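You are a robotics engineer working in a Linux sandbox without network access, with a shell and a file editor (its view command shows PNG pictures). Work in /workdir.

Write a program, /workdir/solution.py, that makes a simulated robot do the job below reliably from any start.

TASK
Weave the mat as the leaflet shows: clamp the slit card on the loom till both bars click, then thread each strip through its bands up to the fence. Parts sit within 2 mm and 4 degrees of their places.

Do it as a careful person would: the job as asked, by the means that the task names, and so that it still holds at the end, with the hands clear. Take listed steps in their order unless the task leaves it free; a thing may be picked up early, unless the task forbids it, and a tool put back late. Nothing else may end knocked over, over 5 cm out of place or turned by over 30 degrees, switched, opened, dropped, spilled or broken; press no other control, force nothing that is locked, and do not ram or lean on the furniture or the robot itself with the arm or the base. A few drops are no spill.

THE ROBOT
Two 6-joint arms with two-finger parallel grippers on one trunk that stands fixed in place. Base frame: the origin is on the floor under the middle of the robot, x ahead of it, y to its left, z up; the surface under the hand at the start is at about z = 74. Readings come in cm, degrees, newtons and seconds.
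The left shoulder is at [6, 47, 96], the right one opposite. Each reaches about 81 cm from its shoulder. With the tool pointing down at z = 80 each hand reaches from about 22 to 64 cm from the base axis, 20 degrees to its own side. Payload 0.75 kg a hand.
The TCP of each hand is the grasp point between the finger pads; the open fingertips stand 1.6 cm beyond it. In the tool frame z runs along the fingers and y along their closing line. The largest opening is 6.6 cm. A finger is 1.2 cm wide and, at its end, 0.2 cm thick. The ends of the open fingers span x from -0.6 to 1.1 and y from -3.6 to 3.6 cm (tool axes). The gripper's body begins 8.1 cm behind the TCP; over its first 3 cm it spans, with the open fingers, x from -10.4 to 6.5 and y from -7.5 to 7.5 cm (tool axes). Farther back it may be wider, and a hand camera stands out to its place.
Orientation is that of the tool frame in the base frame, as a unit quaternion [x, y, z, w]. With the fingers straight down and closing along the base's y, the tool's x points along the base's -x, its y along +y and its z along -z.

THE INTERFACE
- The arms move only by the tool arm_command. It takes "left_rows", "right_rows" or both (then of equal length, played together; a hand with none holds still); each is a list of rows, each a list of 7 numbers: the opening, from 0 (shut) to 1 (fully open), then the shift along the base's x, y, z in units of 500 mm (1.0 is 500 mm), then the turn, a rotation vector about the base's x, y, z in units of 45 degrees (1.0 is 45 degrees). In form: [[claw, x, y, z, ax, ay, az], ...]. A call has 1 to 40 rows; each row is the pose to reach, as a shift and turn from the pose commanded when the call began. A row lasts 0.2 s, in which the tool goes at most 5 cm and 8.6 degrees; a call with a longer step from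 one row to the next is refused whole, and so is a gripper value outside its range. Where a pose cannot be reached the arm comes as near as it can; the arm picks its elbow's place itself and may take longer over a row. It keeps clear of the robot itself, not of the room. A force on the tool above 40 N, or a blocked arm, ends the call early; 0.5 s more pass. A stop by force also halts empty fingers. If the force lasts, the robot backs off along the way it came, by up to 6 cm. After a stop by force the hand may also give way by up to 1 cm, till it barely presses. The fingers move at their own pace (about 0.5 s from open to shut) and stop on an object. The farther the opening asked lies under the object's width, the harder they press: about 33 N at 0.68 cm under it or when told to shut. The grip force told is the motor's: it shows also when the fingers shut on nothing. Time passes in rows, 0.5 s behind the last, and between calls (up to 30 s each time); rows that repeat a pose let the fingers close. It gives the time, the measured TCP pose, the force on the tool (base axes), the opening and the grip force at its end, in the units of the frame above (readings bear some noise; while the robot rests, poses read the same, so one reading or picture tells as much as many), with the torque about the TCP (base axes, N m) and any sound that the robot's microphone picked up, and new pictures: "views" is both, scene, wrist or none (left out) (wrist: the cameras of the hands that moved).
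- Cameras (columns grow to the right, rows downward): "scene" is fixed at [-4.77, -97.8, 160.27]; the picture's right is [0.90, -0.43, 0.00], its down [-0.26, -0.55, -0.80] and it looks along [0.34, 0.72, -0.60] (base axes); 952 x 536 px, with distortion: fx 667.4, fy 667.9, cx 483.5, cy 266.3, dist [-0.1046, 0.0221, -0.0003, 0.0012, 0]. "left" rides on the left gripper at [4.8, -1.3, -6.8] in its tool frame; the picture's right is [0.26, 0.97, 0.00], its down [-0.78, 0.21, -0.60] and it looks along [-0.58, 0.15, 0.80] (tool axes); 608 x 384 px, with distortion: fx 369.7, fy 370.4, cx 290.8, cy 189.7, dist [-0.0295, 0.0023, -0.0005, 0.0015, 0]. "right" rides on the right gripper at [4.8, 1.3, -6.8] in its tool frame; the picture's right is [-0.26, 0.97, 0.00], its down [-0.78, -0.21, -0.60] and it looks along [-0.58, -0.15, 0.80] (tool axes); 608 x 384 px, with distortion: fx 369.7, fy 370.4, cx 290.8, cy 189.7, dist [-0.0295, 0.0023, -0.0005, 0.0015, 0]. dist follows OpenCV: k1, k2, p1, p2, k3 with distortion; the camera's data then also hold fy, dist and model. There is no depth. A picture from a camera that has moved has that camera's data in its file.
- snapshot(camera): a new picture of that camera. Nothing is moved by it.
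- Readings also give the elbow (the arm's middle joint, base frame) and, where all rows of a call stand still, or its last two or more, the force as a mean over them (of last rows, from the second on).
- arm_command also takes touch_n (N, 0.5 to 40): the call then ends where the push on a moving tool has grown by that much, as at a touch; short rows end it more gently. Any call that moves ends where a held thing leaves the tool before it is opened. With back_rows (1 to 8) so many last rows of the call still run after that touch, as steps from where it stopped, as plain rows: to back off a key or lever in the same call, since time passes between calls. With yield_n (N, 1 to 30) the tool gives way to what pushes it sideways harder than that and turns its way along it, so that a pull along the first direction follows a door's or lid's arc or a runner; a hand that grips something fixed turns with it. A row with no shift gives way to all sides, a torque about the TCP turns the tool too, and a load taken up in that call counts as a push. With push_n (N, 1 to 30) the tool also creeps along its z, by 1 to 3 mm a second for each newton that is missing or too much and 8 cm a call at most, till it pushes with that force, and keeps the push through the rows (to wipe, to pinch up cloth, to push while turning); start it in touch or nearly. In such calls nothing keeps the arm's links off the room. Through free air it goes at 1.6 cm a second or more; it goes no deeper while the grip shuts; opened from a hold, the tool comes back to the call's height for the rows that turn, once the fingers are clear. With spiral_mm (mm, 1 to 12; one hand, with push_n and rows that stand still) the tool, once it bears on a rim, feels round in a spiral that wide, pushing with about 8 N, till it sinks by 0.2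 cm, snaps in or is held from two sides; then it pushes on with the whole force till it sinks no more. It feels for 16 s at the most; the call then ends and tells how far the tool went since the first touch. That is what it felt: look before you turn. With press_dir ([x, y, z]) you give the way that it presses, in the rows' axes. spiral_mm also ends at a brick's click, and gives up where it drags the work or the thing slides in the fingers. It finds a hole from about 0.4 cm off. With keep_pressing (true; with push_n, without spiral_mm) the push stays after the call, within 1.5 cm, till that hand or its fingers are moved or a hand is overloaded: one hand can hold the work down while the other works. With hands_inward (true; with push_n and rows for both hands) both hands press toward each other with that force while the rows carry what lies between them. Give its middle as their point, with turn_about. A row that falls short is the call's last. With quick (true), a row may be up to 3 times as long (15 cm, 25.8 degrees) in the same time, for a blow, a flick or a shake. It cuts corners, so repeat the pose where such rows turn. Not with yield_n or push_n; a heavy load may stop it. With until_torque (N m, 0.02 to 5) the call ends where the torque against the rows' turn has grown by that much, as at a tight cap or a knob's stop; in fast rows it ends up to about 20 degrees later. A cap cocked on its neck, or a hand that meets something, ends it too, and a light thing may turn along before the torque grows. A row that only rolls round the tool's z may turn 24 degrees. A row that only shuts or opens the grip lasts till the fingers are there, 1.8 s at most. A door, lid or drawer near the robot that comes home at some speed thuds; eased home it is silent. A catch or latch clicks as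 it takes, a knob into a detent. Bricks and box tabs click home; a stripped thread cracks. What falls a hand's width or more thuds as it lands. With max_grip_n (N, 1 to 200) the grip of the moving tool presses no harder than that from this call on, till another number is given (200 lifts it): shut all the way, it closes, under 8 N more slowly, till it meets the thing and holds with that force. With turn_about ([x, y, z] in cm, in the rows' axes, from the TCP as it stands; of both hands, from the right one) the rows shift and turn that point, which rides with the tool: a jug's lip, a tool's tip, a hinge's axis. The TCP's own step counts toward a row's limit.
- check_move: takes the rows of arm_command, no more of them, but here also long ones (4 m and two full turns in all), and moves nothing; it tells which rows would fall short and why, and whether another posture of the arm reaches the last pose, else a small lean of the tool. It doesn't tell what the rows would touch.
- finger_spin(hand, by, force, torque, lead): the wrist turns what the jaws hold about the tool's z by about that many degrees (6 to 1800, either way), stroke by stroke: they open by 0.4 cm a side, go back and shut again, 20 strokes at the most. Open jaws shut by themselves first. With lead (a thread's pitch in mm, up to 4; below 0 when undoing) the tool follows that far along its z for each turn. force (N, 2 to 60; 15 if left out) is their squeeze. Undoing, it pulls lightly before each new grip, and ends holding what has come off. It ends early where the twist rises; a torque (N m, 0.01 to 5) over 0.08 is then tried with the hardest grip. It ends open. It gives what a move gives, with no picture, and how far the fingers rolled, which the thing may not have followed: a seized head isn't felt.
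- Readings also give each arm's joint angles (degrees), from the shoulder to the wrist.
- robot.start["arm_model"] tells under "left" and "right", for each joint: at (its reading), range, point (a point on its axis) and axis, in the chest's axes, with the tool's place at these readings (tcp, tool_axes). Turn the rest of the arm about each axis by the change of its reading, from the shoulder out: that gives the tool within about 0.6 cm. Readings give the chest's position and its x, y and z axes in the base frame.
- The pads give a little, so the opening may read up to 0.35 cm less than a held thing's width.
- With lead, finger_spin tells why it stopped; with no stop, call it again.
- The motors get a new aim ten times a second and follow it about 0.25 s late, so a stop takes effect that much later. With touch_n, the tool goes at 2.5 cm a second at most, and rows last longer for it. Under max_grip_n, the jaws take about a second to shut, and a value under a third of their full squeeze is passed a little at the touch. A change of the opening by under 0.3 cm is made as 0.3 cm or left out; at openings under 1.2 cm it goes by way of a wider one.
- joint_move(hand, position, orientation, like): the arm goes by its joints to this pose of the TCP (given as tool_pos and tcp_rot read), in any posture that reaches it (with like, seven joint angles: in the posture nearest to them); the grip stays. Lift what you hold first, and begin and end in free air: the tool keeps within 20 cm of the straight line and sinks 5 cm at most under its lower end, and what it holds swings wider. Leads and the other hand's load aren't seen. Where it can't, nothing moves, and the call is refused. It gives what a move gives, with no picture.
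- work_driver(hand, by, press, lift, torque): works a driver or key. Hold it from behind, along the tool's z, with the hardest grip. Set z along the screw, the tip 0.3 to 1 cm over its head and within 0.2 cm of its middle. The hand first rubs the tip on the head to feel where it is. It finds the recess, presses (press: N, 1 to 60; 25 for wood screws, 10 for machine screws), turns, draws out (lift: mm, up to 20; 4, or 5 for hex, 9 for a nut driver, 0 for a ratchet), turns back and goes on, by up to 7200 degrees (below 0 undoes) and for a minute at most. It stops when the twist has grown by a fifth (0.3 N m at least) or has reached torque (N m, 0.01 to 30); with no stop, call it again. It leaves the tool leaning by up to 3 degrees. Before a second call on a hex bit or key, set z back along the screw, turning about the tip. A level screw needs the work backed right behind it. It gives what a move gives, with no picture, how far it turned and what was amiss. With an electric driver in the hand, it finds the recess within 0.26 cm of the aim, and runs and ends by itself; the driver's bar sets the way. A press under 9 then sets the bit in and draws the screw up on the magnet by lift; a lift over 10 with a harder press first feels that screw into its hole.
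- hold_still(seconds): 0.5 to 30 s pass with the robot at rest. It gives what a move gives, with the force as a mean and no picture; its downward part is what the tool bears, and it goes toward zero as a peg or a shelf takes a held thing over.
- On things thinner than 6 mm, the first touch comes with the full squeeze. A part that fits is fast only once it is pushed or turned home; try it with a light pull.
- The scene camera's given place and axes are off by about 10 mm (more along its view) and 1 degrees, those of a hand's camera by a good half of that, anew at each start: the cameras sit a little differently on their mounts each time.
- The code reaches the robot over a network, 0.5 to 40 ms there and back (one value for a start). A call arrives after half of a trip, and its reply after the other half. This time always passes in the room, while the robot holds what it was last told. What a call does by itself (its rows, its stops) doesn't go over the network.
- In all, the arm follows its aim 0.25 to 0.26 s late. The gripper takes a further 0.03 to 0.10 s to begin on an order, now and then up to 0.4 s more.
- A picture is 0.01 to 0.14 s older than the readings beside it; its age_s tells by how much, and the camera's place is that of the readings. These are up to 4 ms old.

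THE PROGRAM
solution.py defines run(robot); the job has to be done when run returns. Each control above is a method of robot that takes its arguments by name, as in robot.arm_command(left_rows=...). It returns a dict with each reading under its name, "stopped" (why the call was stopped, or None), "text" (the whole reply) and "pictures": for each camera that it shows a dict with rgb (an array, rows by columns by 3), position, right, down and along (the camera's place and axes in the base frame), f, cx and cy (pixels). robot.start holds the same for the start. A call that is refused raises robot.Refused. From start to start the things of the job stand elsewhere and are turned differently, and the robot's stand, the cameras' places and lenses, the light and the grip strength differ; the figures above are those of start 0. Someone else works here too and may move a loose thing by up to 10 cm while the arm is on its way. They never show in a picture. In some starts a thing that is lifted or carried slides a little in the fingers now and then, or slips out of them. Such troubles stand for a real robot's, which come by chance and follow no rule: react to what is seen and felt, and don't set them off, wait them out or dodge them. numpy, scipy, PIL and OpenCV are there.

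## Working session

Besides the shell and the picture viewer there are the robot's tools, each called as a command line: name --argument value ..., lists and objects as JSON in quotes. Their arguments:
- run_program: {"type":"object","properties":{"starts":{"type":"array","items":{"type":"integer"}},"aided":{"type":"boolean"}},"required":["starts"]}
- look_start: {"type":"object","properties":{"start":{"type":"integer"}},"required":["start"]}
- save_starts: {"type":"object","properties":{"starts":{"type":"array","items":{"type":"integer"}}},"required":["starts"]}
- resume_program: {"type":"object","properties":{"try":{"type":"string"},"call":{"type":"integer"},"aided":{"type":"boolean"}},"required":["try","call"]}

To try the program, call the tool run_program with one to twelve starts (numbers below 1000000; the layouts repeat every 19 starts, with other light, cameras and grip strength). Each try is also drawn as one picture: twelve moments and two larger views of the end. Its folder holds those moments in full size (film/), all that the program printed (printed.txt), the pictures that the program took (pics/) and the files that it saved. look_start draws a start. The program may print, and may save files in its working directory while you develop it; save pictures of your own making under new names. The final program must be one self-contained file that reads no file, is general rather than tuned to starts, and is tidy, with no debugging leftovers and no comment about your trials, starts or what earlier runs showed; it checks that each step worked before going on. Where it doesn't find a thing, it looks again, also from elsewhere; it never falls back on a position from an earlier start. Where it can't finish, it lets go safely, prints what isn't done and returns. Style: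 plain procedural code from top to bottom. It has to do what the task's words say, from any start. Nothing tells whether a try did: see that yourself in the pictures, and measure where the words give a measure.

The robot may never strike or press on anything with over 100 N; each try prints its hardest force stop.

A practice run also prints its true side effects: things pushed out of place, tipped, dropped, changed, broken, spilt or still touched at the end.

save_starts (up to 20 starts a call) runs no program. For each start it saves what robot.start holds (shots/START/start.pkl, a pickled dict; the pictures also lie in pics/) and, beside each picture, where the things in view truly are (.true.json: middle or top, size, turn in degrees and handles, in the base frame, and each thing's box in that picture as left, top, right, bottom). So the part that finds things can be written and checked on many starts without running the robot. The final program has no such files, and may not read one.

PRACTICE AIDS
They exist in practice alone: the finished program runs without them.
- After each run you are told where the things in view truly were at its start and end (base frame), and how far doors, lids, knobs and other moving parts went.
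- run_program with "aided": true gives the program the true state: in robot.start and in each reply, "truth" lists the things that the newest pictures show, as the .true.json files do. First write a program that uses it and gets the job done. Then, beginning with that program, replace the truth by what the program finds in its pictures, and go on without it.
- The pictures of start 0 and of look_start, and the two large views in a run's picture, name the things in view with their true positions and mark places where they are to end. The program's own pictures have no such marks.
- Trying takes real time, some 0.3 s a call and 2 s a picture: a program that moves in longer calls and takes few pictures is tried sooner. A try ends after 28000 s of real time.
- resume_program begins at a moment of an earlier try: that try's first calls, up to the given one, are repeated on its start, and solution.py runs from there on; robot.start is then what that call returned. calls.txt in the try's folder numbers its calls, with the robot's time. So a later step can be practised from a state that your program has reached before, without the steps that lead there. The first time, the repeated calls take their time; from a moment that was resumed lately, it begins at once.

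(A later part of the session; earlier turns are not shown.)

```bash
cd /workdir; cat src/p3_edges.py src/p4_state.py
```

```text
# ---------------------------------------------------------------- fitting shapes to pictures

def tone(rgb):
    """Log brightness and two log colour ratios: their steps hardly depend on the light."""
    mix = np.array([[.25, .25, .25], [.9, -.9, 0], [.5, .5, -1]], np.float32)
    return np.log(np.asarray(rgb, np.float32) + 40) @ mix.T


TONES = tone(list(COLOURS.values()))


def prepare(picture):
    """A view: the picture freed of lens distortion, with its camera matrix."""
    K = np.array([[picture['f'], 0, picture['cx']], [0, picture.get('fy', picture['f']), picture['cy']], [0, 0, 1]])
    rgb = np.ascontiguousarray(picture['rgb'], np.float32)
    size, lens = rgb.shape[1::-1], np.array(picture.get('dist', np.zeros(5)), float)
    maps = cv2.initUndistortRectifyMap(K, lens, None, K, size, cv2.CV_32FC1)
    rgb = cv2.remap(rgb, *maps, cv2.INTER_LINEAR, borderMode=cv2.BORDER_REPLICATE)
    return dict(rgb=cv2.GaussianBlur(rgb, (0, 0), .6), K=K, size=np.array(size), blurred={})


def project(view, points):
    K = view['K']
    return points[..., :2] / np.maximum(points[..., 2:], .1) * [K[0, 0], K[1, 1]] + K[:2, 2]


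def rays(view, pixels):
    K = view['K']
    return np.c_[(pixels - K[:2, 2]) / [K[0, 0], K[1, 1]], np.ones(len(pixels))]


def in_sight(view, points):
    """Which points, given in the camera's frame, are in the picture and not behind the other arm."""
    pixel, (centres, radii) = project(view, points), view['arm']
    square, along = np.sum(points * points, 1)[:, None], points @ centres.T
    nearest = np.clip(along / square, 0, 1)
    free = np.sum(centres * centres, 1) - 2 * nearest * along + nearest ** 2 * square > radii ** 2
    return (points[:, 2] > 1) & np.all((pixel > 4) & (pixel < view['size'] - 5), 1) & free.all(1)


def lookup(image, pixels):
    pixels = np.ascontiguousarray(pixels, np.float32)
    return cv2.remap(image, pixels, None, cv2.INTER_LINEAR, borderMode=cv2.BORDER_REPLICATE)


def cast(scene, ray):
    """Depth and material of what each ray meets first; scene lists models with their poses in the camera."""
    depth, material = np.full(len(ray), 1e4), np.zeros(len(ray), int)
    for model, T in scene:
        eye = inv(T)[:3, 3]
        r = (ray @ T[:3, :3]).astype(np.float32)
        sides = np.cross(model['a'] - eye, model['b'] - eye).astype(np.float32)
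        height = np.sum(model['normal'] * (model['a'][model['first']] - eye), 1)
        face, i = np.nonzero(np.logical_and.reduceat(sides @ r.T <= 0, model['first']) & (height < -1e-6)[:, None])
        d = height[face] / np.minimum(np.sum(model['normal'][face] * r[i], 1), -1e-9)
        order = np.argsort(-d)
        order = order[d[order] < depth[i[order]]]
        depth[i[order]], material[i[order]] = d[order], model['material'][face[order]]
    return depth, material


def edge_geometry(view, model, T, ids):
    """Pixels of edge points, their outward normals, how they move with the model, and their lengths."""
    X = model['points'][ids]
    P = apply(T, X)
    pixel = project(view, P)
    along = project(view, P + .01 * model['along'][ids] @ T[:3, :3].T) - pixel
    scale = np.linalg.norm(along, axis=1) + 1e-9
    normal = np.c_[-along[:, 1], along[:, 0]] / scale[:, None]
    z = np.maximum(P[:, 2], .1)[:, None, None]
    lens = view['K'][0, 0] / z * (T[:2, :3] - P[:, :2, None] / z * T[2, :3])
    return pixel, normal, np.concatenate([lens, np.cross(X[:, None], lens)], 2), 100 * scale * model['size'][ids]


def visible_edges(view, model, T, others):
    """The edge points that should show, with the expected step in tone; none at a crease or faint edge."""
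    P = apply(T, model['points'])
    facing = np.sum(model['normal'][model['face']] * (inv(T)[:3, 3] - model['points']), 1) > 0
    ids = np.nonzero(facing & in_sight(view, P) & (model['material'][model['face']] != UNKNOWN))[0]
    if len(ids) == 0:
        return ids, None
    pixel, normal, _, _ = edge_geometry(view, model, T, ids)
    probes = np.vstack([pixel + offset * normal for offset in (-.4, .15, 1.5)])
    depth, met = (x.reshape(3, -1) for x in cast(others + [(model, T)], rays(view, probes)))
    own = model['material'][model['face'][ids]]
    keep = (met[0] == own) & (met[1] != own) & np.all(met != UNKNOWN, 0) & (depth[1] > P[ids, 2] * .99)
    own, beyond = own[keep], met[1][keep]
    steps = TONES[own] - TONES[beyond] + 1e-6
    return ids[keep], unit(steps) * ((STUFF[own] != STUFF[beyond]) & (np.linalg.norm(steps, axis=1) > .25))[:, None]


def agreement(found, expected):
    """How well steps in tone agree, from 0 to 1. Shadows and gloss upset brightness, so hue may count alone."""
    hue = np.linalg.norm(expected[..., 1:], axis=-1)
    light, red, yellow = np.moveaxis(found, -1, 0)
    tint, in_hue = red * red + yellow * yellow, red * expected[..., 1] + yellow * expected[..., 2]
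    strength = np.sqrt(light * light + tint)
    whole = np.where(expected.any(-1), light * expected[..., 0] + in_hue, .7 * strength) / (strength + .08)
    return np.maximum(np.maximum(whole, 0), (hue > .6) / (hue + .1) * in_hue / (np.sqrt(tint) + .1))


def contrast_score(view, pixel, normal, expected, blur):
    """How well the picture's steps in tone agree with the expected ones; one row of points per guess."""
    if blur not in view['blurred']:
        view['blurred'][blur] = cv2.GaussianBlur(tone(view['rgb']), (0, 0), .6 * blur)
    image = view['blurred'][blur]
    found = lookup(image, pixel - blur * normal) - lookup(image, pixel + blur * normal)
    inside = np.all((pixel > 0) & (pixel < view['size'] - 1), -1)
    return np.mean(agreement(found, np.float32(expected)) ** 2 * inside, 1)


def find_edges(view, pixel, normal, expected, reach):
    """Offset along each normal to the best fitting edge, and how well that edge fits."""
    offsets = np.arange(-reach - 3., reach + 4)
    line = pixel[:, None] + offsets[None, :, None] * normal[:, None]
    side = (normal[:, ::-1] * [1, -1])[:, None]
    rgb = sum(lookup(view['rgb'], line + k * side) for k in (-1, 0, 1)) / 3
    tones = tone(rgb)
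    steps = tones[:, :-4] - tones[:, 4:]
    fits = np.maximum(agreement(steps, expected[:, None]), .6 * agreement(steps, np.zeros(3)))
    light = rgb ** 1.6 / 25
    slope = np.linalg.norm(light[:, 1:-3] - light[:, 3:-1], axis=2)
    fits = fits[:, 1:-1] * (slope[:, 1:-1] >= slope[:, :-2]) * (slope[:, 1:-1] > slope[:, 2:])
    best = np.argmax(fits ** 2 * np.exp(-.5 * (offsets[3:-3] / reach) ** 2), 1)
    row = np.arange(len(pixel))
    lo, mid, hi = (np.log(slope[row, best + k] + 1) for k in range(3))
    return offsets[3:-3][best] + np.clip(.5 * (hi - lo) / np.maximum(2 * mid - lo - hi, 1e-6), -.5, .5), fits[row, best]


def narrow_down(view, model, T, cov, others):
    """Draws guesses from the pose's uncertainty and narrows them down to those that fit the picture."""
    mean, spread, prior = np.zeros(6), cov * 1.5, np.linalg.inv(cov)
    for _ in range(8):
        pose = T @ step(mean)
        ids, expected = visible_edges(view, model, pose, others)
        if len(ids) < 8:
            break
        pixel, normal, J, size = edge_geometry(view, model, pose, ids)
        sigma = np.sqrt(np.median(np.einsum('nij,jk,nik->n', J, spread, J)) / 2)
        if sigma < 1.5:
            break
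        some = RNG.choice(len(ids), 150, p=size / size.sum())
        guesses = RNG.normal(size=(1200 if sigma > 6 else 400, 6)) @ np.linalg.cholesky(spread).T
        moved = pixel[some] + (guesses @ J[some].reshape(-1, 6).T).reshape(len(guesses), -1, 2)
        score = contrast_score(view, moved, normal[some], expected[some], 6 if sigma > 12 else 3 if sigma > 5 else 1.5)
        score -= .001 * np.sum((guesses + mean) @ prior * (guesses + mean), 1)
        best = guesses[np.argsort(-score)[:12]]
        mean, spread = mean + best[:5].mean(0), .7 * np.cov(best.T) + .04 * spread
    return mean


def fit_pose(view, model, T, cov, others, d):
    """Fits a model's edges to the picture near pose T with covariance cov, beginning with the correction d.

    Gives the correction, the evidence for it (info, pull), the length and share of the edges found, and the colour.
    """
    prior = np.linalg.inv(cov)
    for reach in (5, 4, 3, 2, 2):
        pose = T @ step(d)
        if reach in (5, 3):
            ids, expected = visible_edges(view, model, pose, others)
        if len(ids) < 8:
            return dict(share=0., length=0., due=0.)
        pixel, normal, J, size = edge_geometry(view, model, pose, ids)
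        offset, fits = find_edges(view, pixel, normal, expected, reach)
        J, size = np.einsum('ni,nij->nj', normal, J), np.minimum(size, 10)
        target = offset + J @ d
        for _ in range(4):
            weight = (fits > .25) * fits * size / 8 / (1 + ((target - J @ d) / (.45 * reach)) ** 2) ** 2
            info, pull = J.T @ (J * weight[:, None]), J.T @ (weight * target)
            d = np.linalg.solve(info + prior, pull)
    good = (fits > .25) & (np.abs(target - J @ d) < np.maximum(1.3, .06 * np.linalg.norm(J[:, :3], axis=1)))
    firm = size * expected.any(1) * WELL_LIT[model['material'][model['face'][ids]]]
    sides, credit = np.trunc(model['along'][ids, 1] / .95), 10 + .08 * firm[good].sum()
    share = min((firm[good & (sides == side)].sum() + credit) / (firm[sides == side].sum() + credit) for side in (-1, 0, 1))
    DEBUG['fit'] = (pixel, good)  #D
    inside = lookup(view['rgb'], (pixel - 4 * normal)[None])[0]
    colour = np.average(inside, 0, 1e-6 + (model['face'][ids] == 0))
    return dict(d=d, colour=colour, info=info, pull=pull, share=share, length=firm[good].sum(), due=firm.sum())


# ---------------------------------------------------------------- arm geometry
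# Six joints: waist, shoulder, elbow, forearm roll, wrist pitch, wrist roll. Poses are from the shoulder.

SHOULDER = {'left': shift(6, 47, 96), 'right': shift(6, -47, 96)}
UPPER_ARM, FOREARM, HAND_LENGTH, WRIST_REACH = (5.955, 30.), 30., 19.975, 60.2
LINKS = [(np.eye(4), 'z'), (np.eye(4), 'y'), (shift(UPPER_ARM[0], 0, UPPER_ARM[1]), 'y'),
         (shift(FOREARM), 'x'), (np.eye(4), 'y'), (np.eye(4), 'x')]
FLANGE = turn('y', np.pi / 2) @ shift(z=HAND_LENGTH)
JOINT_LOW, JOINT_HIGH = DEG * np.array([[-170, -100, -80, -168, 10, -172], [170, 69, 86, 168, 123, 172]])


def link_poses(q):
    """The pose of each link, and last that of the tool."""
    poses = [np.eye(4)]
    for (link, axis), angle in zip(LINKS, q):
        poses.append(poses[-1] @ link @ turn(axis, angle))
    return poses[1:] + [poses[-1] @ FLANGE]


def joint_motions(poses):
    """The motion of the tool, in its own frame, for a turn of each joint."""
    back = inv(poses[6])
    return np.array([adjoint(back @ T)[:, 3 + 'xyz'.index(axis)] for T, (_, axis) in zip(poses, LINKS)]).T


def joints_for(T):
    """Joint angles for a tool pose, and how much farther the arm would reach."""
    wrist = T[:3, 3] - HAND_LENGTH * T[:3, 2]
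    upper, crank, distance = np.hypot(*UPPER_ARM), np.arctan2(*UPPER_ARM), min(np.linalg.norm(wrist), WRIST_REACH)
    rise, bend = np.arccos(np.clip([(upper ** 2 + distance ** 2 - FOREARM ** 2) / (2 * upper * distance),
                                    (upper ** 2 + FOREARM ** 2 - distance ** 2) / (2 * upper * FOREARM)], -1, 1))
    q = [np.arctan2(wrist[1], wrist[0]), np.arccos(unit(wrist)[2]) - rise - crank, np.pi / 2 - bend + crank]
    M = turn('y', -q[1] - q[2]) @ turn('z', -q[0]) @ T @ turn('y', -np.pi / 2)
    q += [np.arctan2(M[1, 0], -M[2, 0]), np.arccos(np.clip(M[0, 0], -1, 1)), np.arctan2(M[0, 1], M[0, 2])]
    return np.array(q), WRIST_REACH - np.linalg.norm(wrist)


# ---------------------------------------------------------------- what is known, and how well
# One Kalman filter holds the errors of both arms, the mounts of the cameras and the poses of all things.

POSE, PARENT, SLOT, MODEL = {}, {}, {}, {}
COV = np.zeros((132, 132))
JOINTS, GAP = {}, {}
SHAPE_ERROR = np.diag([.015, .015, .025, .002, .002, .001]) ** 2


def declare(name, value, sigma, parent=None):
    """Begins, or begins anew, the estimate of a pose or of an arm's six joint offsets."""
    slot = SLOT.setdefault(name, slice(6 * len(SLOT), 6 * len(SLOT) + 6))
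    POSE[name], PARENT[name] = value, parent
    COV[slot] = COV[:, slot] = 0
    loosen(name, sigma)


def loosen(name, sigma, about=np.eye(4)):
    """Allows for a motion of that size, in the given frame, which nobody has seen."""
    A = adjoint(about) * sigma
    COV[SLOT[name], SLOT[name]] += A @ A.T


def locate(name):
    """A pose in the base frame, and how it moves with the filter's state."""
    if name is None:
        return np.eye(4), np.zeros((6, len(COV)))
    T, J = locate(PARENT[name])
    local, own = POSE[name], np.eye(6)
    if name.endswith(' arm'):
        poses = link_poses(JOINTS[name.split()[0]] + POSE[name])
        local, own = poses[6], joint_motions(poses)
    J = adjoint(inv(local)) @ J
    J[:, SLOT[name]] += own
    return T @ local, J


def relate(name, viewer):
    (T, J), (V, JV) = locate(name), locate(viewer)
    T = inv(V) @ T
    return T, J - adjoint(inv(T)) @ JV


def where(name, viewer=None):
    return relate(name, viewer)[0]


def attach(name, parent):
    """From now on the thing moves with that parent."""
    POSE[name], J = relate(name, parent)
    PARENT[name] = parent
    F = np.eye(len(COV))
    F[SLOT[name]] = J
    COV[:] = F @ COV @ F.T


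def correct(name, viewer, info, pull):
    """Takes in evidence about the pose of one thing as seen from another."""
    before, expected, change = dict(POSE), where(name, viewer), np.zeros(len(COV))
    for _ in range(3):
        T, J = relate(name, viewer)
        gain = COV @ J.T @ np.linalg.inv(np.eye(6) + info @ J @ COV @ J.T)
        change = gain @ (pull + info @ (J @ change - twist(inv(expected) @ T)))
        for key, slot in SLOT.items():
            POSE[key] = before[key] + change[slot] if key.endswith(' arm') else before[key] @ step(change[slot])
    COV[:] -= gain @ info @ J @ COV
    COV[:] = (COV + COV.T) / 2


def scene_in(view, without):
    return [(MODEL[name], where(name, view['camera'])) for name in MODEL if name != without]


def measure(view, name, tries):
    """The best fit of a thing's shape near its expected pose."""
    T, J = relate(name, view['camera'])
    case, fits = (view, MODEL[name], T, 2 * J @ COV @ J.T + 30 * SHAPE_ERROR, scene_in(view, name)), []
    while len(fits) <= tries and not any(fit['share'] > .9 or fit['due'] == 0 for fit in fits):
        fits.append(fit_pose(*case, narrow_down(*case) if fits else np.zeros(6)))
        fits[-1]['drawn'] = DEBUG.pop('fit', None)  #D
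    return max(fits, key=merit)


def merit(fit):
    return fit['share'] ** 3 * fit['length']


def accept(view, name, fit):
    """Takes in a fit. If it is far from what was expected, the thing has moved, not the camera."""
    J = relate(name, view['camera'])[1]
    surprise = fit['d'] @ np.linalg.solve(J @ COV @ J.T + 4 * SHAPE_ERROR, fit['d'])
    note_fit(view, name, dict(fit, surprise=surprise), True)  #D
    if surprise > 40:
        say('surprise', name, surprise, fit['d'][:3], fit['d'][3:] / DEG, fit['share'])  #D
        loosen(name, fit['d'])
    soften = np.linalg.inv(np.eye(6) + fit['info'] @ SHAPE_ERROR)
    correct(name, view['camera'], soften @ fit['info'], soften @ fit['pull'])


def track(view, name, tries=2, share=.62):
    """Corrects the estimates by a thing's edges in the view; tells whether the thing was seen."""
    fit = measure(view, name, tries)
    seen = fit['share'] > share and fit['length'] > 80
    if seen:
        accept(view, name, fit)
    else: note_fit(view, name, fit, seen)  #D
    return seen
```

```bash
cd /workdir; cat src/p5_arms.py src/p6_plan.py
```

```text
# ---------------------------------------------------------------- driving the arms
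# The joints sag under the arm's weight and stick by friction, so each aim leads its goal by both.

ROBOT, AIM, CLAW, BIAS, BAND, FORCE, VIEW, SOUNDS = {}, {}, {}, {}, {}, {}, {}, []
JOINT_SIGNS = {'left': [-1, 1, 1, -1, 1, -1], 'right': [1] * 6}
STICKING = DEG * np.array([.25, .72, .4, .2, .13, .28])
SAG = DEG * np.array([0, .16, .16, .8, .5, 0]) * .0785
GIVE = DEG * np.array([.3, .16, .16, .8, .8, .8]) / 100


class Trouble(Exception):
    """A step went wrong."""


def held_by(hand):
    return [name for name in MODEL if PARENT[name] == hand]


def read_pose(reply, hand):
    return frame(reply[hand + '_tool_pos'], Rotation.from_quat(reply[hand + '_tcp_rot']).as_matrix())


def read_joints(reply, hand):
    """The joint angles that agree best with their own rounded readings and with those of the tool."""
    q = DEG * (np.delete(reply[hand + '_joint angles'], 2) * JOINT_SIGNS[hand] - [0, 0, 90, 0, 0, 0])
    poses, weight = link_poses(q), np.repeat([.06, .9], 3)
    J = joint_motions(poses) * weight[:, None]
    miss = twist(inv(SHOULDER[hand] @ poses[6]) @ read_pose(reply, hand)) * weight
    return q + np.linalg.solve(J.T @ J + np.eye(6), J.T @ miss)


def take_readings(reply):
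    for hand in HANDS:
        q = read_joints(reply, hand)
        loosen(hand + ' arm', .001 * np.sqrt(np.abs(q - JOINTS.get(hand, q))))
        declare(hand, np.eye(4), [.025, .025, .025, .001, .001, .001], hand + ' arm')
        JOINTS[hand], FORCE[hand] = q, np.array(reply[hand + '_contact_force'])
        if GAP.get(hand) != reply[hand + '_finger_gap']:
            GAP[hand] = reply[hand + '_finger_gap']
            MODEL[hand] = build(finger_faces(GAP[hand]), .1)
    if reply.get('heard'):
        SOUNDS.append(reply['heard'])
    note_reply(reply)  #D
    return reply


def aimed_pose(hand, q):
    return SHOULDER[hand] @ link_poses(q)[6]


def sag(q):
    poses = link_poses(q)
    elbow, wrist = poses[2][:3, 3], poses[3][:3, 3]
    weights = [(1, elbow / 2), (2, (elbow + wrist) / 2), (5, apply(poses[6], [1, 0, -11]))]
    levers = [sum(centre - T[:3, 3] for link, centre in weights if link >= i) for i, T in enumerate(poses[:6])]
    axes = [T[:3, 'xyz'.index(axis)] for T, (_, axis) in zip(poses, LINKS)]
    return SAG * np.sum(np.cross(levers, [0, 0, -1]) * axes, 1)


def reset_aim(hand):
    """Puts the aim to where the arm is, since rows count from it."""
    AIM[hand], BIAS[hand], BAND[hand] = JOINTS[hand] - sag(JOINTS[hand]), np.zeros(6), STICKING
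    T = aimed_pose(hand, AIM[hand])
    take_readings(ROBOT['robot'].joint_move(hand=hand, position=T[:3, 3].tolist(),
                                            orientation=Rotation.from_matrix(T[:3, :3]).as_quat().tolist()))


def play(hand, aims, pace=4., **options):
    """Moves the aim through these joint angles, by at most pace cm a row."""
    steps = [AIM[hand]]
    for aim in aims:
        rate = joint_motions(link_poses((aim + steps[-1]) / 2)) @ (aim - steps[-1])
        count = int(max(np.linalg.norm(rate[:3]) / pace, np.linalg.norm(rate[3:]) / (1.8 * pace * DEG))) + 1
        steps += list(np.linspace(steps[-1], aim, count + 1)[1:])
    while len(steps) > 1:
        start, rows = aimed_pose(hand, steps[0]), []
        while len(steps) > 1 and len(rows) < 40 and not (rows and np.linalg.norm(rows[-1][4:]) > 3.6):
            steps.pop(0)
            T = aimed_pose(hand, steps[0])
            rows.append([CLAW[hand], *(T[:3, 3] - start[:3, 3]) / 50, *twist(T @ inv(start))[3:] / (45 * DEG)])
        AIM[hand] = steps[0]
        order = {hand + '_rows': np.array(rows).tolist(), **(options if len(steps) == 1 else {})}
        reply = take_readings(ROBOT['robot'].arm_command(**order))
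        if reply['stopped'] or 'out of reach' in reply['text']:
            AIM.update({arm: JOINTS[arm] - sag(JOINTS[arm]) for arm in HANDS})
            for name in held_by('left') + held_by('right') if 'left the tool' in reply['text'] else ():
                attach(name, None)
                del MODEL[name]
            raise Trouble(f"the {hand} arm was stopped: {reply['stopped'] or 'out of reach'}")
    return reply


def follow(hand, goals, pace=4., free=True, **options):
    """Moves the joints through these angles; in free air, learns how far the aim has to lead."""
    start, aims = JOINTS[hand], []
    for last, goal in zip([start] + goals, goals):
        way = np.clip((goal - last) / (.1 * DEG), -1, 1)
        aims.append(goal - sag(goal) + BIAS[hand] + BAND[hand] * way)
    reply = play(hand, aims + aims[-1:], pace, **options)
    if free:
        lag = AIM[hand] - JOINTS[hand] + sag(JOINTS[hand]) - BIAS[hand]
        slid = (np.abs(way) == 1) & ((JOINTS[hand] - last) * way > .1 * DEG)
        surprise = np.clip(lag - np.where(slid, BAND[hand] * way, np.clip(lag, -BAND[hand], BAND[hand])), -.4 * DEG, .4 * DEG)
        BIAS[hand] = np.clip(BIAS[hand] + .25 * surprise, -.6 * DEG, .6 * DEG)
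        BAND[hand] = np.clip(BAND[hand] + .1 * surprise * way, .7 * STICKING, 1.3 * STICKING)
    return reply


def joints_at(hand, T):
    """The joint readings at which the tool truly has this pose, or comes nearest to it."""
    return np.clip(joints_for(inv(POSE[hand + ' base']) @ T)[0] - POSE[hand + ' arm'], JOINT_LOW, JOINT_HIGH)


def slack(hand, T):
    """About how far inside the arm's reach a tool pose lies."""
    q, spare = joints_for(inv(POSE[hand + ' base']) @ T)
    q = q - POSE[hand + ' arm']
    return min(spare, 25 * np.min(np.minimum(q - JOINT_LOW, JOINT_HIGH - q)))


def tool_at(hand, q):
    return POSE[hand + ' base'] @ link_poses(q + POSE[hand + ' arm'])[6]


def glide(hand, T, pace=1.5, **options):
    """Moves the tool in a straight line."""
    start = where(hand)
    way = twist(inv(start) @ T)
    count = int(np.linalg.norm(way[:3]) / pace * 1.1) + 1
    goals = [joints_at(hand, start @ step(way * k / count)) for k in range(1, count + 1)]
    return follow(hand, goals, max(pace, 1.5), **options)


def settle(hand, T, points=((0, 0, 1),), within=.06, tries=6):
    """Moves on until these points of the tool's frame are where the pose has them."""
    for i in range(tries):
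        glide(hand, T)
        if np.abs(apply(where(hand), points) - apply(T, points)).max() < within:
            break
    say('settle', hand, i + 1, (apply(where(hand), points) - apply(T, points)).ravel())  #D


def lead_per_newton(hand, direction):
    """The change of the aim that makes the tool push that way by one newton more."""
    poses = link_poses(JOINTS[hand])
    return GIVE * (direction @ poses[6][:3, :3] @ joint_motions(poses)[:3])


def set_fingers(hand, gap, **options):
    CLAW[hand] = gap / 6.6
    return play(hand, [AIM[hand]] * 3, **options)


# ---------------------------------------------------------------- keeping clear, choosing viewpoints

HAND_SPHERES = ([(0, y, -7.7, 2.5) for y in (-5.8, -3, 0, 3, 5.8)] + [(-8, y, -11.3, 3) for y in (-1, 1)]
                + [(-4.5, 0, -12, 2.2), (0, 0, -11.5, 3.4), (0, 0, -16, 4)])
FINGER_SPHERES = np.linspace([(x, y, 1.6, .1) for x in (.84, -.15) for y in (0, .18)],
                             [(x, y, -4.4, .5) for x in (2, -2.3) for y in (.6, 2.8)], 11).reshape(-1, 4)
BODY, ARM_MARGIN = 17, 3.


def pointing(heading, lean=0., spin=0.):
    """Tool axes: fingers down, leaning towards the heading; spin 0 has the camera look that way."""
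    return turn('z', heading) @ turn('y', -lean) @ turn('z', spin) @ turn('y', np.pi)


def heading_to(hand, point):
    x, y, _ = point - SHOULDER[hand][:3, 3]
    return np.arctan2(y, x)


def some_points(name, T):
    points = MODEL[name]['points']
    return apply(T, points[::len(points) // 50])


def spheres(hand, q, gap=None):
    """Spheres round forearm and hand (the first BODY ones) and fingers: at that gap, or as they are with their load."""
    poses = [POSE[hand + ' base'] @ T for T in link_poses(q + POSE[hand + ' arm'])]
    finger = FINGER_SPHERES + [0, (GAP[hand] if gap is None else gap) / 2, 0, 0]
    load = [np.insert(some_points(name, POSE[name]), 3, .1, 1) for name in held_by(hand) if gap is None]
    own = np.vstack([HAND_SPHERES, [*apply(POSE[hand + ' camera'], [0, 0, -.9]), 1.7], finger, finger * [1, -1, 1, 1], *load])
    centres = np.vstack([apply(poses[3], [(-x, 0, 0) for x in range(0, 31, 6)]), apply(poses[6], own[:, :3])])
    return centres, np.r_[[4] * 6, own[:, 3]]


def obstacles(*without):
    """Boxes round table, leaflet, the clutter beside it and the things, as their inverse poses and half sizes."""
    board = where('board')
    boxes = [(shift(z=TABLE_Z), (0, -90, -30), (130, 90, 0)), (board, (-18, -30, -9), (40, 30, 0)),
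             (board @ shift(19.5) @ turn('y', 36 * DEG), (0, -21.5, 0), (12, 21.5, 33.5)),
             (board, (2.5, -54, 0), (26, -33, 5.3)), (board, (2.5, -54, 0), (26, -35, 6.5))]
    boxes += [(where(name), *box) for name in MODEL if name not in without for box in MODEL[name].get('boxes', [])]
    return (np.array([inv(T @ frame(np.add(low, high) / 2)) for T, low, high in boxes]),
            np.array([np.subtract(high, low) / 2 for _, low, high in boxes]))


def room(body, boxes):
    """The least distance between spheres and boxes."""
    (centres, radii), (backs, halves) = body, boxes
    out = np.abs(centres @ backs[:, :3, :3].transpose(0, 2, 1) + backs[:, None, :3, 3]) - halves[:, None]
    return np.min(np.linalg.norm(np.maximum(out, 0), axis=2) + np.minimum(out.max(2), 0) - radii)


def apart(body, other):
    """The least distance between two sets of spheres."""
    return np.min(np.linalg.norm(body[0][:, None] - other[0], axis=2) - body[1][:, None] - other[1])


def strain(hand, T, gap, boxes, spare=.8):
    """The cost of working at this pose: none well inside the reach, infinite where the hand can't be."""
    reach = slack(hand, T)
    if reach < spare or room(spheres(hand, joints_at(hand, T), gap), boxes) < 0:
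        return np.inf
    return .7 * max(0, 2.5 - reach) ** 2


def possible(hand, poses, gap, boxes, spare=.8):
    return all(strain(hand, T, gap, boxes, spare) < np.inf for T in poses)


def plan_path(hand, goal):
    """Joint angles along a way to the goal that is as straight and low as the things allow, or None."""
    start, boxes, other = JOINTS[hand], obstacles(*held_by(hand)), spheres(OTHER[hand], JOINTS[OTHER[hand]])
    middle = POSE[held_by(hand)[0]][:3, 3] if held_by(hand) else np.zeros(3)
    ends = [apply(tool_at(hand, q), middle) for q in (start, goal)]
    count = int(max(np.linalg.norm(ends[1] - ends[0]) / 3, np.abs(goal - start).max() / (6 * DEG))) + 2
    margin = min(1, *(room(spheres(hand, q), boxes) - .1 for q in (start, goal)))
    spacing = min(ARM_MARGIN, apart(spheres(hand, start), other) - .1)
    inward = unit((SHOULDER[hand][:3, 3] - np.mean(ends, 0)) * [1, 1, 0])
    for lift, pull in ((0, 0), (2, 0), (4, 0), (4, 5), (8, 0), (8, 5), (8, 12), (14, 5), (14, 15)):
        path = []
        for s in np.linspace(0, 1, count + lift // 2 + pull // 2 + 1)[1:]:
            T = tool_at(hand, start + s * (goal - start))
            detour = ([0, 0, lift] + pull * inward) * min(1, 4 * s, 4 - 4 * s)
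            q = joints_at(hand, frame(ends[0] + s * (ends[1] - ends[0]) + detour - apply(T, middle)) @ T)
            body, jump = spheres(hand, q), np.abs(q - ([start] + path)[-1]).max()
            if room(body, boxes) < margin or apart(body, other) < spacing or jump > 25 * DEG:
                break
            path.append(q)
        else:
            return path
    return None


def rest_pose(hand):
    side = np.sign(SHOULDER[hand][1, 3])
    return shift(30, 38 * side, 98) @ pointing(-20 * DEG * side)


def travel(hand, T):
    """Takes the tool to a pose in free air; the other arm makes way if it has to."""
    for mover in (OTHER[hand], hand, None):
        path = plan_path(hand, joints_at(hand, T))
        if path:
            return follow(hand, path)
        aside = mover and not held_by(mover) and plan_path(mover, joints_at(mover, rest_pose(mover)))
        if aside:
            say('make way', mover)  #D
            follow(mover, aside)
    raise Trouble(f'no free way for the {hand} arm')


def share_in_sight(hand, T, points, blockers):
    """The share of the points that the hand's camera would show from this tool pose."""
    mount = POSE[hand + ' camera']
    back = inv(T @ mount)
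    view, seen = dict(VIEW[hand], arm=(apply(back, blockers[0]), blockers[1])), apply(back, points)
    return np.mean(in_sight(view, seen) & (cast([(MODEL[hand], inv(mount))], seen)[0] > 1))


def aim_camera(hand, points, distance, facing=None, work=()):
    """Moves the hand to where its camera shows the points, clear of the other tool at its work poses.

    Unless it is told which way to face, the camera changes sides, so that two views in a row give depth.
    """
    other, mount = OTHER[hand], POSE[hand + ' camera']
    work = list(work) + [where(other)] * len(held_by(other)) or [rest_pose(other)]
    bodies = [spheres(other, joints_at(other, T)) for T in work]
    blockers = spheres(other, joints_at(other, work[0]), GAP[other])
    facing = unit([*-.7 * unit(where(hand + ' camera')[:2, 2]), -1] if facing is None else facing)
    target, boxes, best, choices = np.mean(points, 0), obstacles(), -np.inf, []
    for _ in range(3000):
        side, lean, spin = DEG * RNG.uniform([-80, -10, -150], [80, 60, 150])
        T = pointing(heading_to(hand, target) + side, lean, spin)
        reach, sight = RNG.triangular(1, 1, 2.6), (T @ mount)[:3, :3] @ unit([0, RNG.uniform(-.3, 0), 1])
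        T = frame(target - apply(T, mount[:3, 3]) - reach * distance * sight) @ T
        score = sight @ facing - .5 * reach
        if sight[2] < -.45 and score + 1.5 > best and slack(hand, T) > .5:
            q = joints_at(hand, T)
            body = spheres(hand, q)
            if room(body, boxes) > 2.5 and all(apart(body, worker) > ARM_MARGIN + 1.5 for worker in bodies):
                score += 1.5 * share_in_sight(hand, T, points, blockers) - .05 * np.abs(q - JOINTS[hand]).max()
                best = max(best, score)
                choices.append((score, T))
    for _, T in sorted(choices, key=lambda choice: -choice[0])[:8]:
        if not held_by(other) or plan_path(hand, joints_at(hand, T)):
            return travel(hand, T)
    raise Trouble(f'no viewpoint for the {hand} hand')
```

```bash
cd /workdir; cat src/p7_find.py src/p8_handle.py
```

```text
# ---------------------------------------------------------------- looking and finding

CELL, HALF_MAP, TURNS = .35, 90, 72
BOARD_Z = TABLE_Z + BOARD_THICKNESS
PLACED = {}


def take_view(hand, reply=None):
    picture = (reply or ROBOT['robot'].snapshot(camera=hand))['pictures'][hand]
    centres, radii = spheres(OTHER[hand], JOINTS[OTHER[hand]])
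    arm = apply(inv(where(hand + ' camera')), centres[:BODY]), radii[:BODY]
    VIEW[hand] = dict(prepare(picture), camera=hand + ' camera', arm=arm)
    note_view(VIEW[hand], picture)  #D
    return VIEW[hand]


def top_view(view, name, height, grounds):
    """A map of a level plane: its points, the slopes of their tones, and where one of the grounds should show."""
    camera, ticks = where(view['camera']), CELL * np.arange(-HALF_MAP, HALF_MAP)
    middle = camera[:3, 3] + camera[:3, 2] * (height - camera[2, 3]) / camera[2, 2]
    plane = middle + np.stack(np.meshgrid(ticks, ticks, 0, indexing='ij'), -1)[:, :, 0]
    seen = apply(inv(camera), plane)
    tones = cv2.GaussianBlur(tone(lookup(view['rgb'], project(view, seen))), (0, 0), .8)
    free = in_sight(view, seen.reshape(-1, 3)).reshape(seen.shape[:2]) & (np.linalg.norm(seen, axis=2) < 55)
    free[free] = np.isin(STUFF, grounds)[cast(scene_in(view, name), seen[free])[1]]
    return plane, np.gradient(2.5 * tones, axis=(0, 1)), cv2.erode(free.astype(np.float32), np.ones((3, 3)))


def proposals(view, name, height, grounds, radius=np.inf):
    """Likely poses of a thing at about that height, from matching its outline all over the map round the loom."""
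    model = MODEL[name]
    rim = np.nonzero(model['face'] == 0)[0]
    rim, own = rim[::len(rim) // 55], model['material'][0]
    points, along = model['points'][rim], model['along'][rim]
    outward = np.round(np.arctan2(-along[:, 0], along[:, 1]) * TURNS / (2 * np.pi)).astype(int)
    plane, (slope_x, slope_y), free = top_view(view, name, height + points[0, 2], grounds)
    steps = unit(TONES[own] - TONES[np.isin(MATERIALS, grounds + [MATERIALS[own] + ' side'])] + [1e-3, 0, 0])
    angles, maps, size = np.arange(TURNS) * 2 * np.pi / TURNS, [], len(free)
    for angle in angles:
        found = -np.cos(angle) * slope_x - np.sin(angle) * slope_y
        fits = np.maximum((found @ steps.T).max(2), 0) / (np.linalg.norm(found, axis=2) + .08)
        maps.append(np.pad(np.float32(free * (fits ** 2 - .2) / len(rim)), HALF_MAP))
    scores = np.zeros((TURNS // 2, size, size), np.float32)
    for k, score in enumerate(scores):
        cells = np.round(apply(turn('z', angles[k]), points) / CELL).astype(int) + HALF_MAP
        for (i, j, _), way in zip(cells, outward):
            score += maps[(k + way) % TURNS][i:i + size, j:j + size]
    best, poses = scores.max(0) * (np.linalg.norm(plane - where('loom')[:3, 3], axis=2) < radius), []
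    while len(poses) < 6 and best.max() > (.05 if name in ('loom', 'card') else .15):
        i, j = np.unravel_index(best.argmax(), best.shape)
        DEBUG.setdefault('scores', []).append(best.max())  #D
        poses.append(frame([*plane[i, j, :2], height]) @ turn('z', angles[scores[:, i, j].argmax()]))
        best[np.all(np.abs(apply(inv(poses[-1]), plane)) < [1.5, 12, 5], 2)] = 0
    return poses


def suppose(view, name, T, sigma):
    declare(name, inv(where(view['camera'])) @ T, sigma, view['camera'])
    attach(name, None)


def lay_level(name, height):
    """Takes in that the thing lies level at that height."""
    T, info = where(name), np.diag([0, 0, 1 / .04, 1 / .003, 1 / .003, 0]) ** 2
    level = frame([*T[:2, 3], height]) @ turn('z', np.arctan2(T[1, 0], T[0, 0]))
    correct(name, None, info, info @ twist(inv(T) @ level))


def hue(rgb):
    return np.arctan2((rgb[0] + rgb[1]) / 2 - rgb[2], rgb[0] - rgb[1])


def plausible(name, fit):
    """Whether a fit shows enough of the thing, in its colour, and is not just its twin."""
    if fit['share'] < .7 or fit['length'] < 200:
        return False
    colour, middle = COLOURS[MATERIALS[MODEL[name]['material'][0]]], apply(where(name), fit['d'][:3])
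    twins = [where(other)[:3, 3] for other in MODEL if other != name and kind(other) == kind(name)]
    return ((name == 'card' or abs(hue(fit['colour']) - hue(colour)) < 16 * DEG)
            and all(np.linalg.norm((middle - twin) * [1, 1, .5]) > 1.5 for twin in twins))


def search(view, name):
    """Looks for a thing all over the view. Its estimate begins anew where it is found; otherwise it counts as lost."""
    guesses, MODEL[name] = [where(name)], shape_of(name)
    if name == 'loom':
        guesses += proposals(view, name, BOARD_Z + LOOM_HEIGHT, ['board', 'table'])
    else:
        guesses += proposals(view, name, BOARD_Z, ['board', 'table'])
        guesses += proposals(view, name, BOARD_Z + LOOM_HEIGHT + .5, ['board', 'wood', 'card'], 15)[:3]
        guesses += proposals(view, name, BOARD_Z + LOOM_HEIGHT / 2, ['board', 'wood', 'card'], 24)[:2]
    finds, roll = [], .3 if kind(name) == 'bar' else .12
    level, sloping, leaning = [.5, .7, .1, .01, .01, .04], [.6, .7, .5, .06, .06, .04], [.8, 1, 1, .17, roll, .06]
    for odds, sigma, tries in ((1.5, level, 1), (1.1, sloping, 2), (1, leaning, 4)):
        for T in [guess @ turn('z', angle) for guess in guesses for angle in (0, np.pi)]:
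            suppose(view, name, T, sigma)
            fit = measure(view, name, tries)
            if plausible(name, fit):
                finds.append((odds * merit(fit), fit, T, sigma))
        if name == 'loom' or any(fit['share'] > .9 for _, fit, _, _ in finds):
            break
    if not finds:
        suppose(view, name, guesses[0], np.zeros(6))
        del MODEL[name]
        return False
    _, fit, T, sigma = max(finds, key=lambda find: find[0])
    suppose(view, name, T, sigma)
    accept(view, name, fit)
    heights = apply(where(name), MODEL[name]['a'] * [1, 1, 0])[:, 2]
    for height in [BOARD_Z + LOOM_HEIGHT] if name == 'loom' else [BOARD_Z, TABLE_Z]:
        if name == 'loom' or np.abs(heights - height).max() < .2:
            lay_level(name, height)
    say('found', name, show(where(name)), fit['share'], fit['length'])  #D
    return True


def allow_slip(name, size):
    """Allows for a slip of about that size: between the pads if the thing is held, else on its ground."""
    if PARENT[name] in HANDS:
        loosen(name, size * np.array([1, .05, 1, .02, .3, .02]), inv(POSE[name]))
    else:
        loosen(name, size * np.array([1, 1, .2, .02, .02, .1]))


def look(hand, *names):
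    """Corrects by a new picture of the loom, the parts on it and the named things; tells whether these show."""
    view, seen = take_view(hand), set()
    for name in [name for name in dict.fromkeys(['loom', *PLACED, *names]) if name in MODEL]:
        shows = track(view, name)
        if name in names and not shows:
            allow_slip(name, .5)
            shows = track(view, name, tries=4, share=.72)
        if shows:
            seen |= {name, 'loom'} if name == 'card' and name in PLACED else {name}
    say('look', hand, names, 'MISSED %s' % (set(names) - seen) if set(names) - seen else '')  #D
    return seen >= set(names)


def nearer_hand(point):
    return 'left' if point[1] > 0 else 'right'


def face(name, hand=None):
    """Turns a camera to the whole thing, and tells whose."""
    hand = hand or nearer_hand(where(name)[:3, 3])
    aim_camera(hand, some_points(name, where(name)), 25 if name in ('loom', 'card') else 19)
    return hand


def spots():
    return apply(where('board'), [(x, y, 0) for y in (-21, 21, 0, -34, 34) for x in (-3, 12, -18)])


def sweep(spot, names):
    """Looks round a spot on the table for those of the things that are lost."""
    hand = nearer_hand(spot)
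    aim_camera(hand, spot + [(x, y, 0) for x in range(-10, 11, 4) for y in range(-10, 11, 4)], 27, facing=[0, 0, -1])
    look(hand)
    for name in names:
        if name not in MODEL:
            search(VIEW[hand], name)


def find(name):
    """Makes sure of where a thing lies; if it is not at its last place, looks ever farther off."""
    last = [*where(name)[:2, 3], BOARD_Z]
    for spot in sorted(np.vstack([spots(), last]), key=lambda spot: np.linalg.norm(spot - last)):
        if name not in MODEL:
            sweep(spot, [name])
        for _ in range(3):
            before = where(name)[:3, 3]
            if name in MODEL and search(take_view(face(name)), name) and np.linalg.norm(where(name)[:3, 3] - before) < 2:
                return
        MODEL.pop(name, None)
    raise Trouble(f'the {name} is not to be found')


# ---------------------------------------------------------------- picking up and setting down
# A grip is the tool's pose in a thing's frame. A way is a cost and the poses that a held thing has to
# take, the lowest or last one first.

TAB_GAP, BAR_GAP, LIFT = 1.3, 2.6, 6.5
TAKEN_FROM, MISHAPS = {}, []


def opening(name):
    return BAR_GAP if kind(name) == 'bar' else TAB_GAP


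def fingertips(lean):
    """The tool with its fingertips standing on the origin, leaning towards x and closing along y."""
    return shift(z=.5 * abs(np.sin(lean))) @ pointing(0, lean) @ shift(-.35, 0, -1.6)


def grips(name):
    """The grips on a thing with their costs, cheapest first: bars by their sides, card and strips by a tab.

    After a mishap chance has a say, so that the same grip is not tried over and over.
    """
    if name == 'card':
        holds = [(0, shift(side * (CARD_HALF - STOCK / 2), 0, .5) @ turn('z', np.pi / 2)) for side in (-1, 1)]
    elif kind(name) == 'bar':
        holds = [((y / 5) ** 2, shift(0, y, .35) @ turn('z', np.pi / 2)) for y in (0, -2, 2, -3.5, 3.5, -5.5, 5.5)]
    else:
        holds = [(0, shift(0, STOCK / 2 - STRIP_HALF, .55))]
    return sorted([(cost + (lean / 30) ** 2 + RNG.uniform(0, len(MISHAPS)), hold @ turn('z', flip) @ fingertips(lean * DEG))
                   for cost, hold in holds for flip in (0, np.pi) for lean in range(-55, 56, 5)], key=lambda grip: grip[0])


def ways_down(name, T, easy_roll=20):
    """Ways to a pose from above. A bar may be rolled, which lets the hand lean across it and reach farther."""
    ways = []
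    for roll in sorted(range(-28, 29, 4), key=abs) if kind(name) == 'bar' else [0]:
        low = T @ shift(z=.35 + 1.1 * abs(np.sin(roll * DEG))) @ turn('y', roll * DEG) @ shift(z=-.35)
        ways.append(((roll / easy_roll) ** 2, [low, shift(z=3) @ low]))
    return ways


def best_way(hand, name, grip, ways, boxes, spare=.8):
    """The cost and last pose of the cheapest way with this grip; the cost is infinite if no way is open."""
    best = np.inf, None
    for cost, poses in ways:
        total = cost
        for T in poses:
            if total < best[0]:
                total = max(total, cost + strain(hand, T @ grip, opening(name), boxes, spare))
        if total < best[0]:
            best = total, poses[0]
    return best


def plan_grip(name, ways):
    """The cheapest hand and grip that take the thing from where it lies along one of the ways."""
    boxes, ways_up, best = obstacles(name), ways_down(name, where(name)), dict(cost=np.inf)
    for cost, grip in grips(name):
        for hand in HANDS if cost < best['cost'] else ():
            taking, low = best_way(hand, name, grip, ways_up, boxes)
            if cost + taking < best['cost']:
                total = cost + taking + best_way(hand, name, grip, ways, boxes)[0]
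                if total < best['cost']:
                    best = dict(cost=total, hand=hand, grip=grip, roll=inv(where(name)) @ low)
    return best


def free_places(name):
    """Poses for a thing on the board, those with room to spare first."""
    boxes = obstacles(name)
    places = [where('board') @ shift(x, y) @ turn('z', angle) for x, y, angle in RNG.uniform(-1, 1, (3000, 3)) * [15, 25, np.pi]]
    rooms = [room((some_points(name, T) * [1, 1, 0] + [0, 0, BOARD_Z + 1.7], 1.6), [part[2:] for part in boxes]) for T in places]
    return [places[i] for i in np.argsort(-np.minimum(rooms, 2), kind='stable') if rooms[i] > 0]


def stopover(name, ways, limit):
    """A place to take the thing to, from which a much better grip leads along one of the ways; or None."""
    boxes, holds = obstacles(name), [(cost, hand, grip) for cost, grip in grips(name) for hand in HANDS]
    taking, placing = (np.array([cost + best_way(hand, name, grip, some, boxes)[0] for cost, hand, grip in holds])
                       for some in (ways_down(name, where(name)), ways))
    for T in free_places(name) if taking.min() < np.inf and placing.min() + 5 < limit else ():
        there = ways_down(name, T)[:1]
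        if all(any(best_way(hand, name, grip, there, boxes)[0] == 0 for (_, hand, grip), fit in zip(holds, fits) if fit)
               for fits in (placing < placing.min() + .5, taking < taking.min() + 2)):
            return T
    return None


def length_threaded(name):
    """How far a strip that lies along a lane has to be drawn back to be free of the bands."""
    T = where(name, 'loom')
    x, y, z = apply(T, [0, STRIP_HALF, 0])
    in_lane = kind(name) not in ('card', 'bar') and T[1, 1] > .98 and abs(x) < 7.4 and abs(z) < 1 and y < FENCE_Y + 1
    return max(y + 1 - BANDS_START, 0) * in_lane


def pick(name, plan):
    if plan['cost'] == np.inf:
        raise Trouble(f'no grip takes the {name} to its place')
    hand, grip, roll = plan['hand'], plan['grip'], plan['roll']
    say('pick', name, hand, plan['cost'], 'lean', np.arccos(-grip[2, 2]) / DEG, apply(grip, [.35, 0, 1.6])[:2], 'roll', show(roll)[4])  #D
    travel(hand, shift(z=LIFT) @ where(name) @ roll @ grip)
    look(hand, name)
    set_fingers(hand, opening(name))
    settle(hand, shift(z=2) @ where(name) @ roll @ grip, within=.15)
    if not look(hand, name):
        raise Trouble(f'the {name} has been moved')
    TAKEN_FROM[name] = where(name)
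    settle(hand, shift(z=1.8) @ where(name) @ roll @ grip, within=.15)
    settle(hand, where(name) @ roll @ grip, within=.08, tries=4)
    set_fingers(hand, 0)
    if (GAP[hand] > 1) != (kind(name) == 'bar'):
        raise Trouble(f'the fingers have missed the {name}')
    squared = step(twist(where(name, hand) @ grip) * [1, 0, 1, 0, 1, 0]) @ inv(grip)
    drawn = length_threaded(name)
    declare(name, squared, np.zeros(6), hand)
    loosen(name, [.15, .05, .2, .015, .04, .008] if kind(name) == 'bar' else [.12, .03, .12, .006, .03, .006], grip)
    if drawn:
        glide(hand, where(name) @ shift(0, -drawn) @ inv(squared), free=False)
    glide(hand, shift(z=LIFT) @ where(hand))
    if not look(hand, name):
        raise Trouble(f'the {name} is not in the fingers')
    say('in hand', show(grip @ POSE[name]), GAP[hand])  #D
    return hand


def withdraw(hand):
    """Lets go, lifts the hand clear and opens it."""
    for name in held_by(hand):
        attach(name, 'loom' if np.abs(where(name, 'loom')[:2, 3]).max() < 11 else None)
        loosen(name, [.1, .1, .2, .02, .03, .01])
    if GAP[hand] < 6:
        set_fingers(hand, max(TAB_GAP, min(GAP[hand] + 1.1, BAR_GAP)))
        glide(hand, shift(z=LIFT) @ where(hand))
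        set_fingers(hand, 6.6)


def set_down(hand, name, places):
    """Puts the held thing at the first of these places that the hand can get to."""
    boxes, grip = obstacles(name), inv(POSE[name])
    for T in places:
        ways = [way for drop in (.2, .6) for way in ways_down(name, shift(z=drop) @ T)[:7]]
        low = best_way(hand, name, grip, ways, boxes, .2)[1]
        if low is not None:
            travel(hand, shift(z=LIFT) @ low @ grip)
            glide(hand, low @ grip, free=False)
            return withdraw(hand)
    raise Trouble(f'no place to set the {name} down')


def fetch(name, ways):
    """Picks a thing up so that it can follow one of the ways, by way of another place if need be; tells the hand."""
    plan = plan_grip(name, ways)
    T = stopover(name, ways, plan['cost']) if plan['cost'] > 8 else None
    if T is not None:
        say('stopover', plan['cost'], show(T))  #D
        set_down(pick(name, plan_grip(name, ways_down(name, T)[:1])), name, [T] + free_places(name))
        find(name)
        plan = plan_grip(name, ways)
    return pick(name, plan)


def put_back(hand):
    """Returns what is carried to the board, best where it was taken; what already rests on the loom stays there."""
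    for name in held_by(hand):
        if not length_threaded(name) and np.any(np.abs(where(name, 'loom')[:3, 3]) > [11, 11, 1.2]):
            set_down(hand, name, [TAKEN_FROM[name]] * int(TAKEN_FROM[name][2, 3] < BOARD_Z + .3) + free_places(name))


def go_to_rest(hand):
    travel(hand, rest_pose(hand))


def clear_hands():
    """Empties both hands and takes them up and aside, as far as that can be done."""
    for action in (put_back, withdraw, go_to_rest, reset_aim):
        for hand in HANDS:
            try:
                action(hand)
            except (Trouble, ROBOT['robot'].Refused) as trouble:
                print('While clearing the hands:', trouble)
                say('CLEAR', trouble)  #D
```

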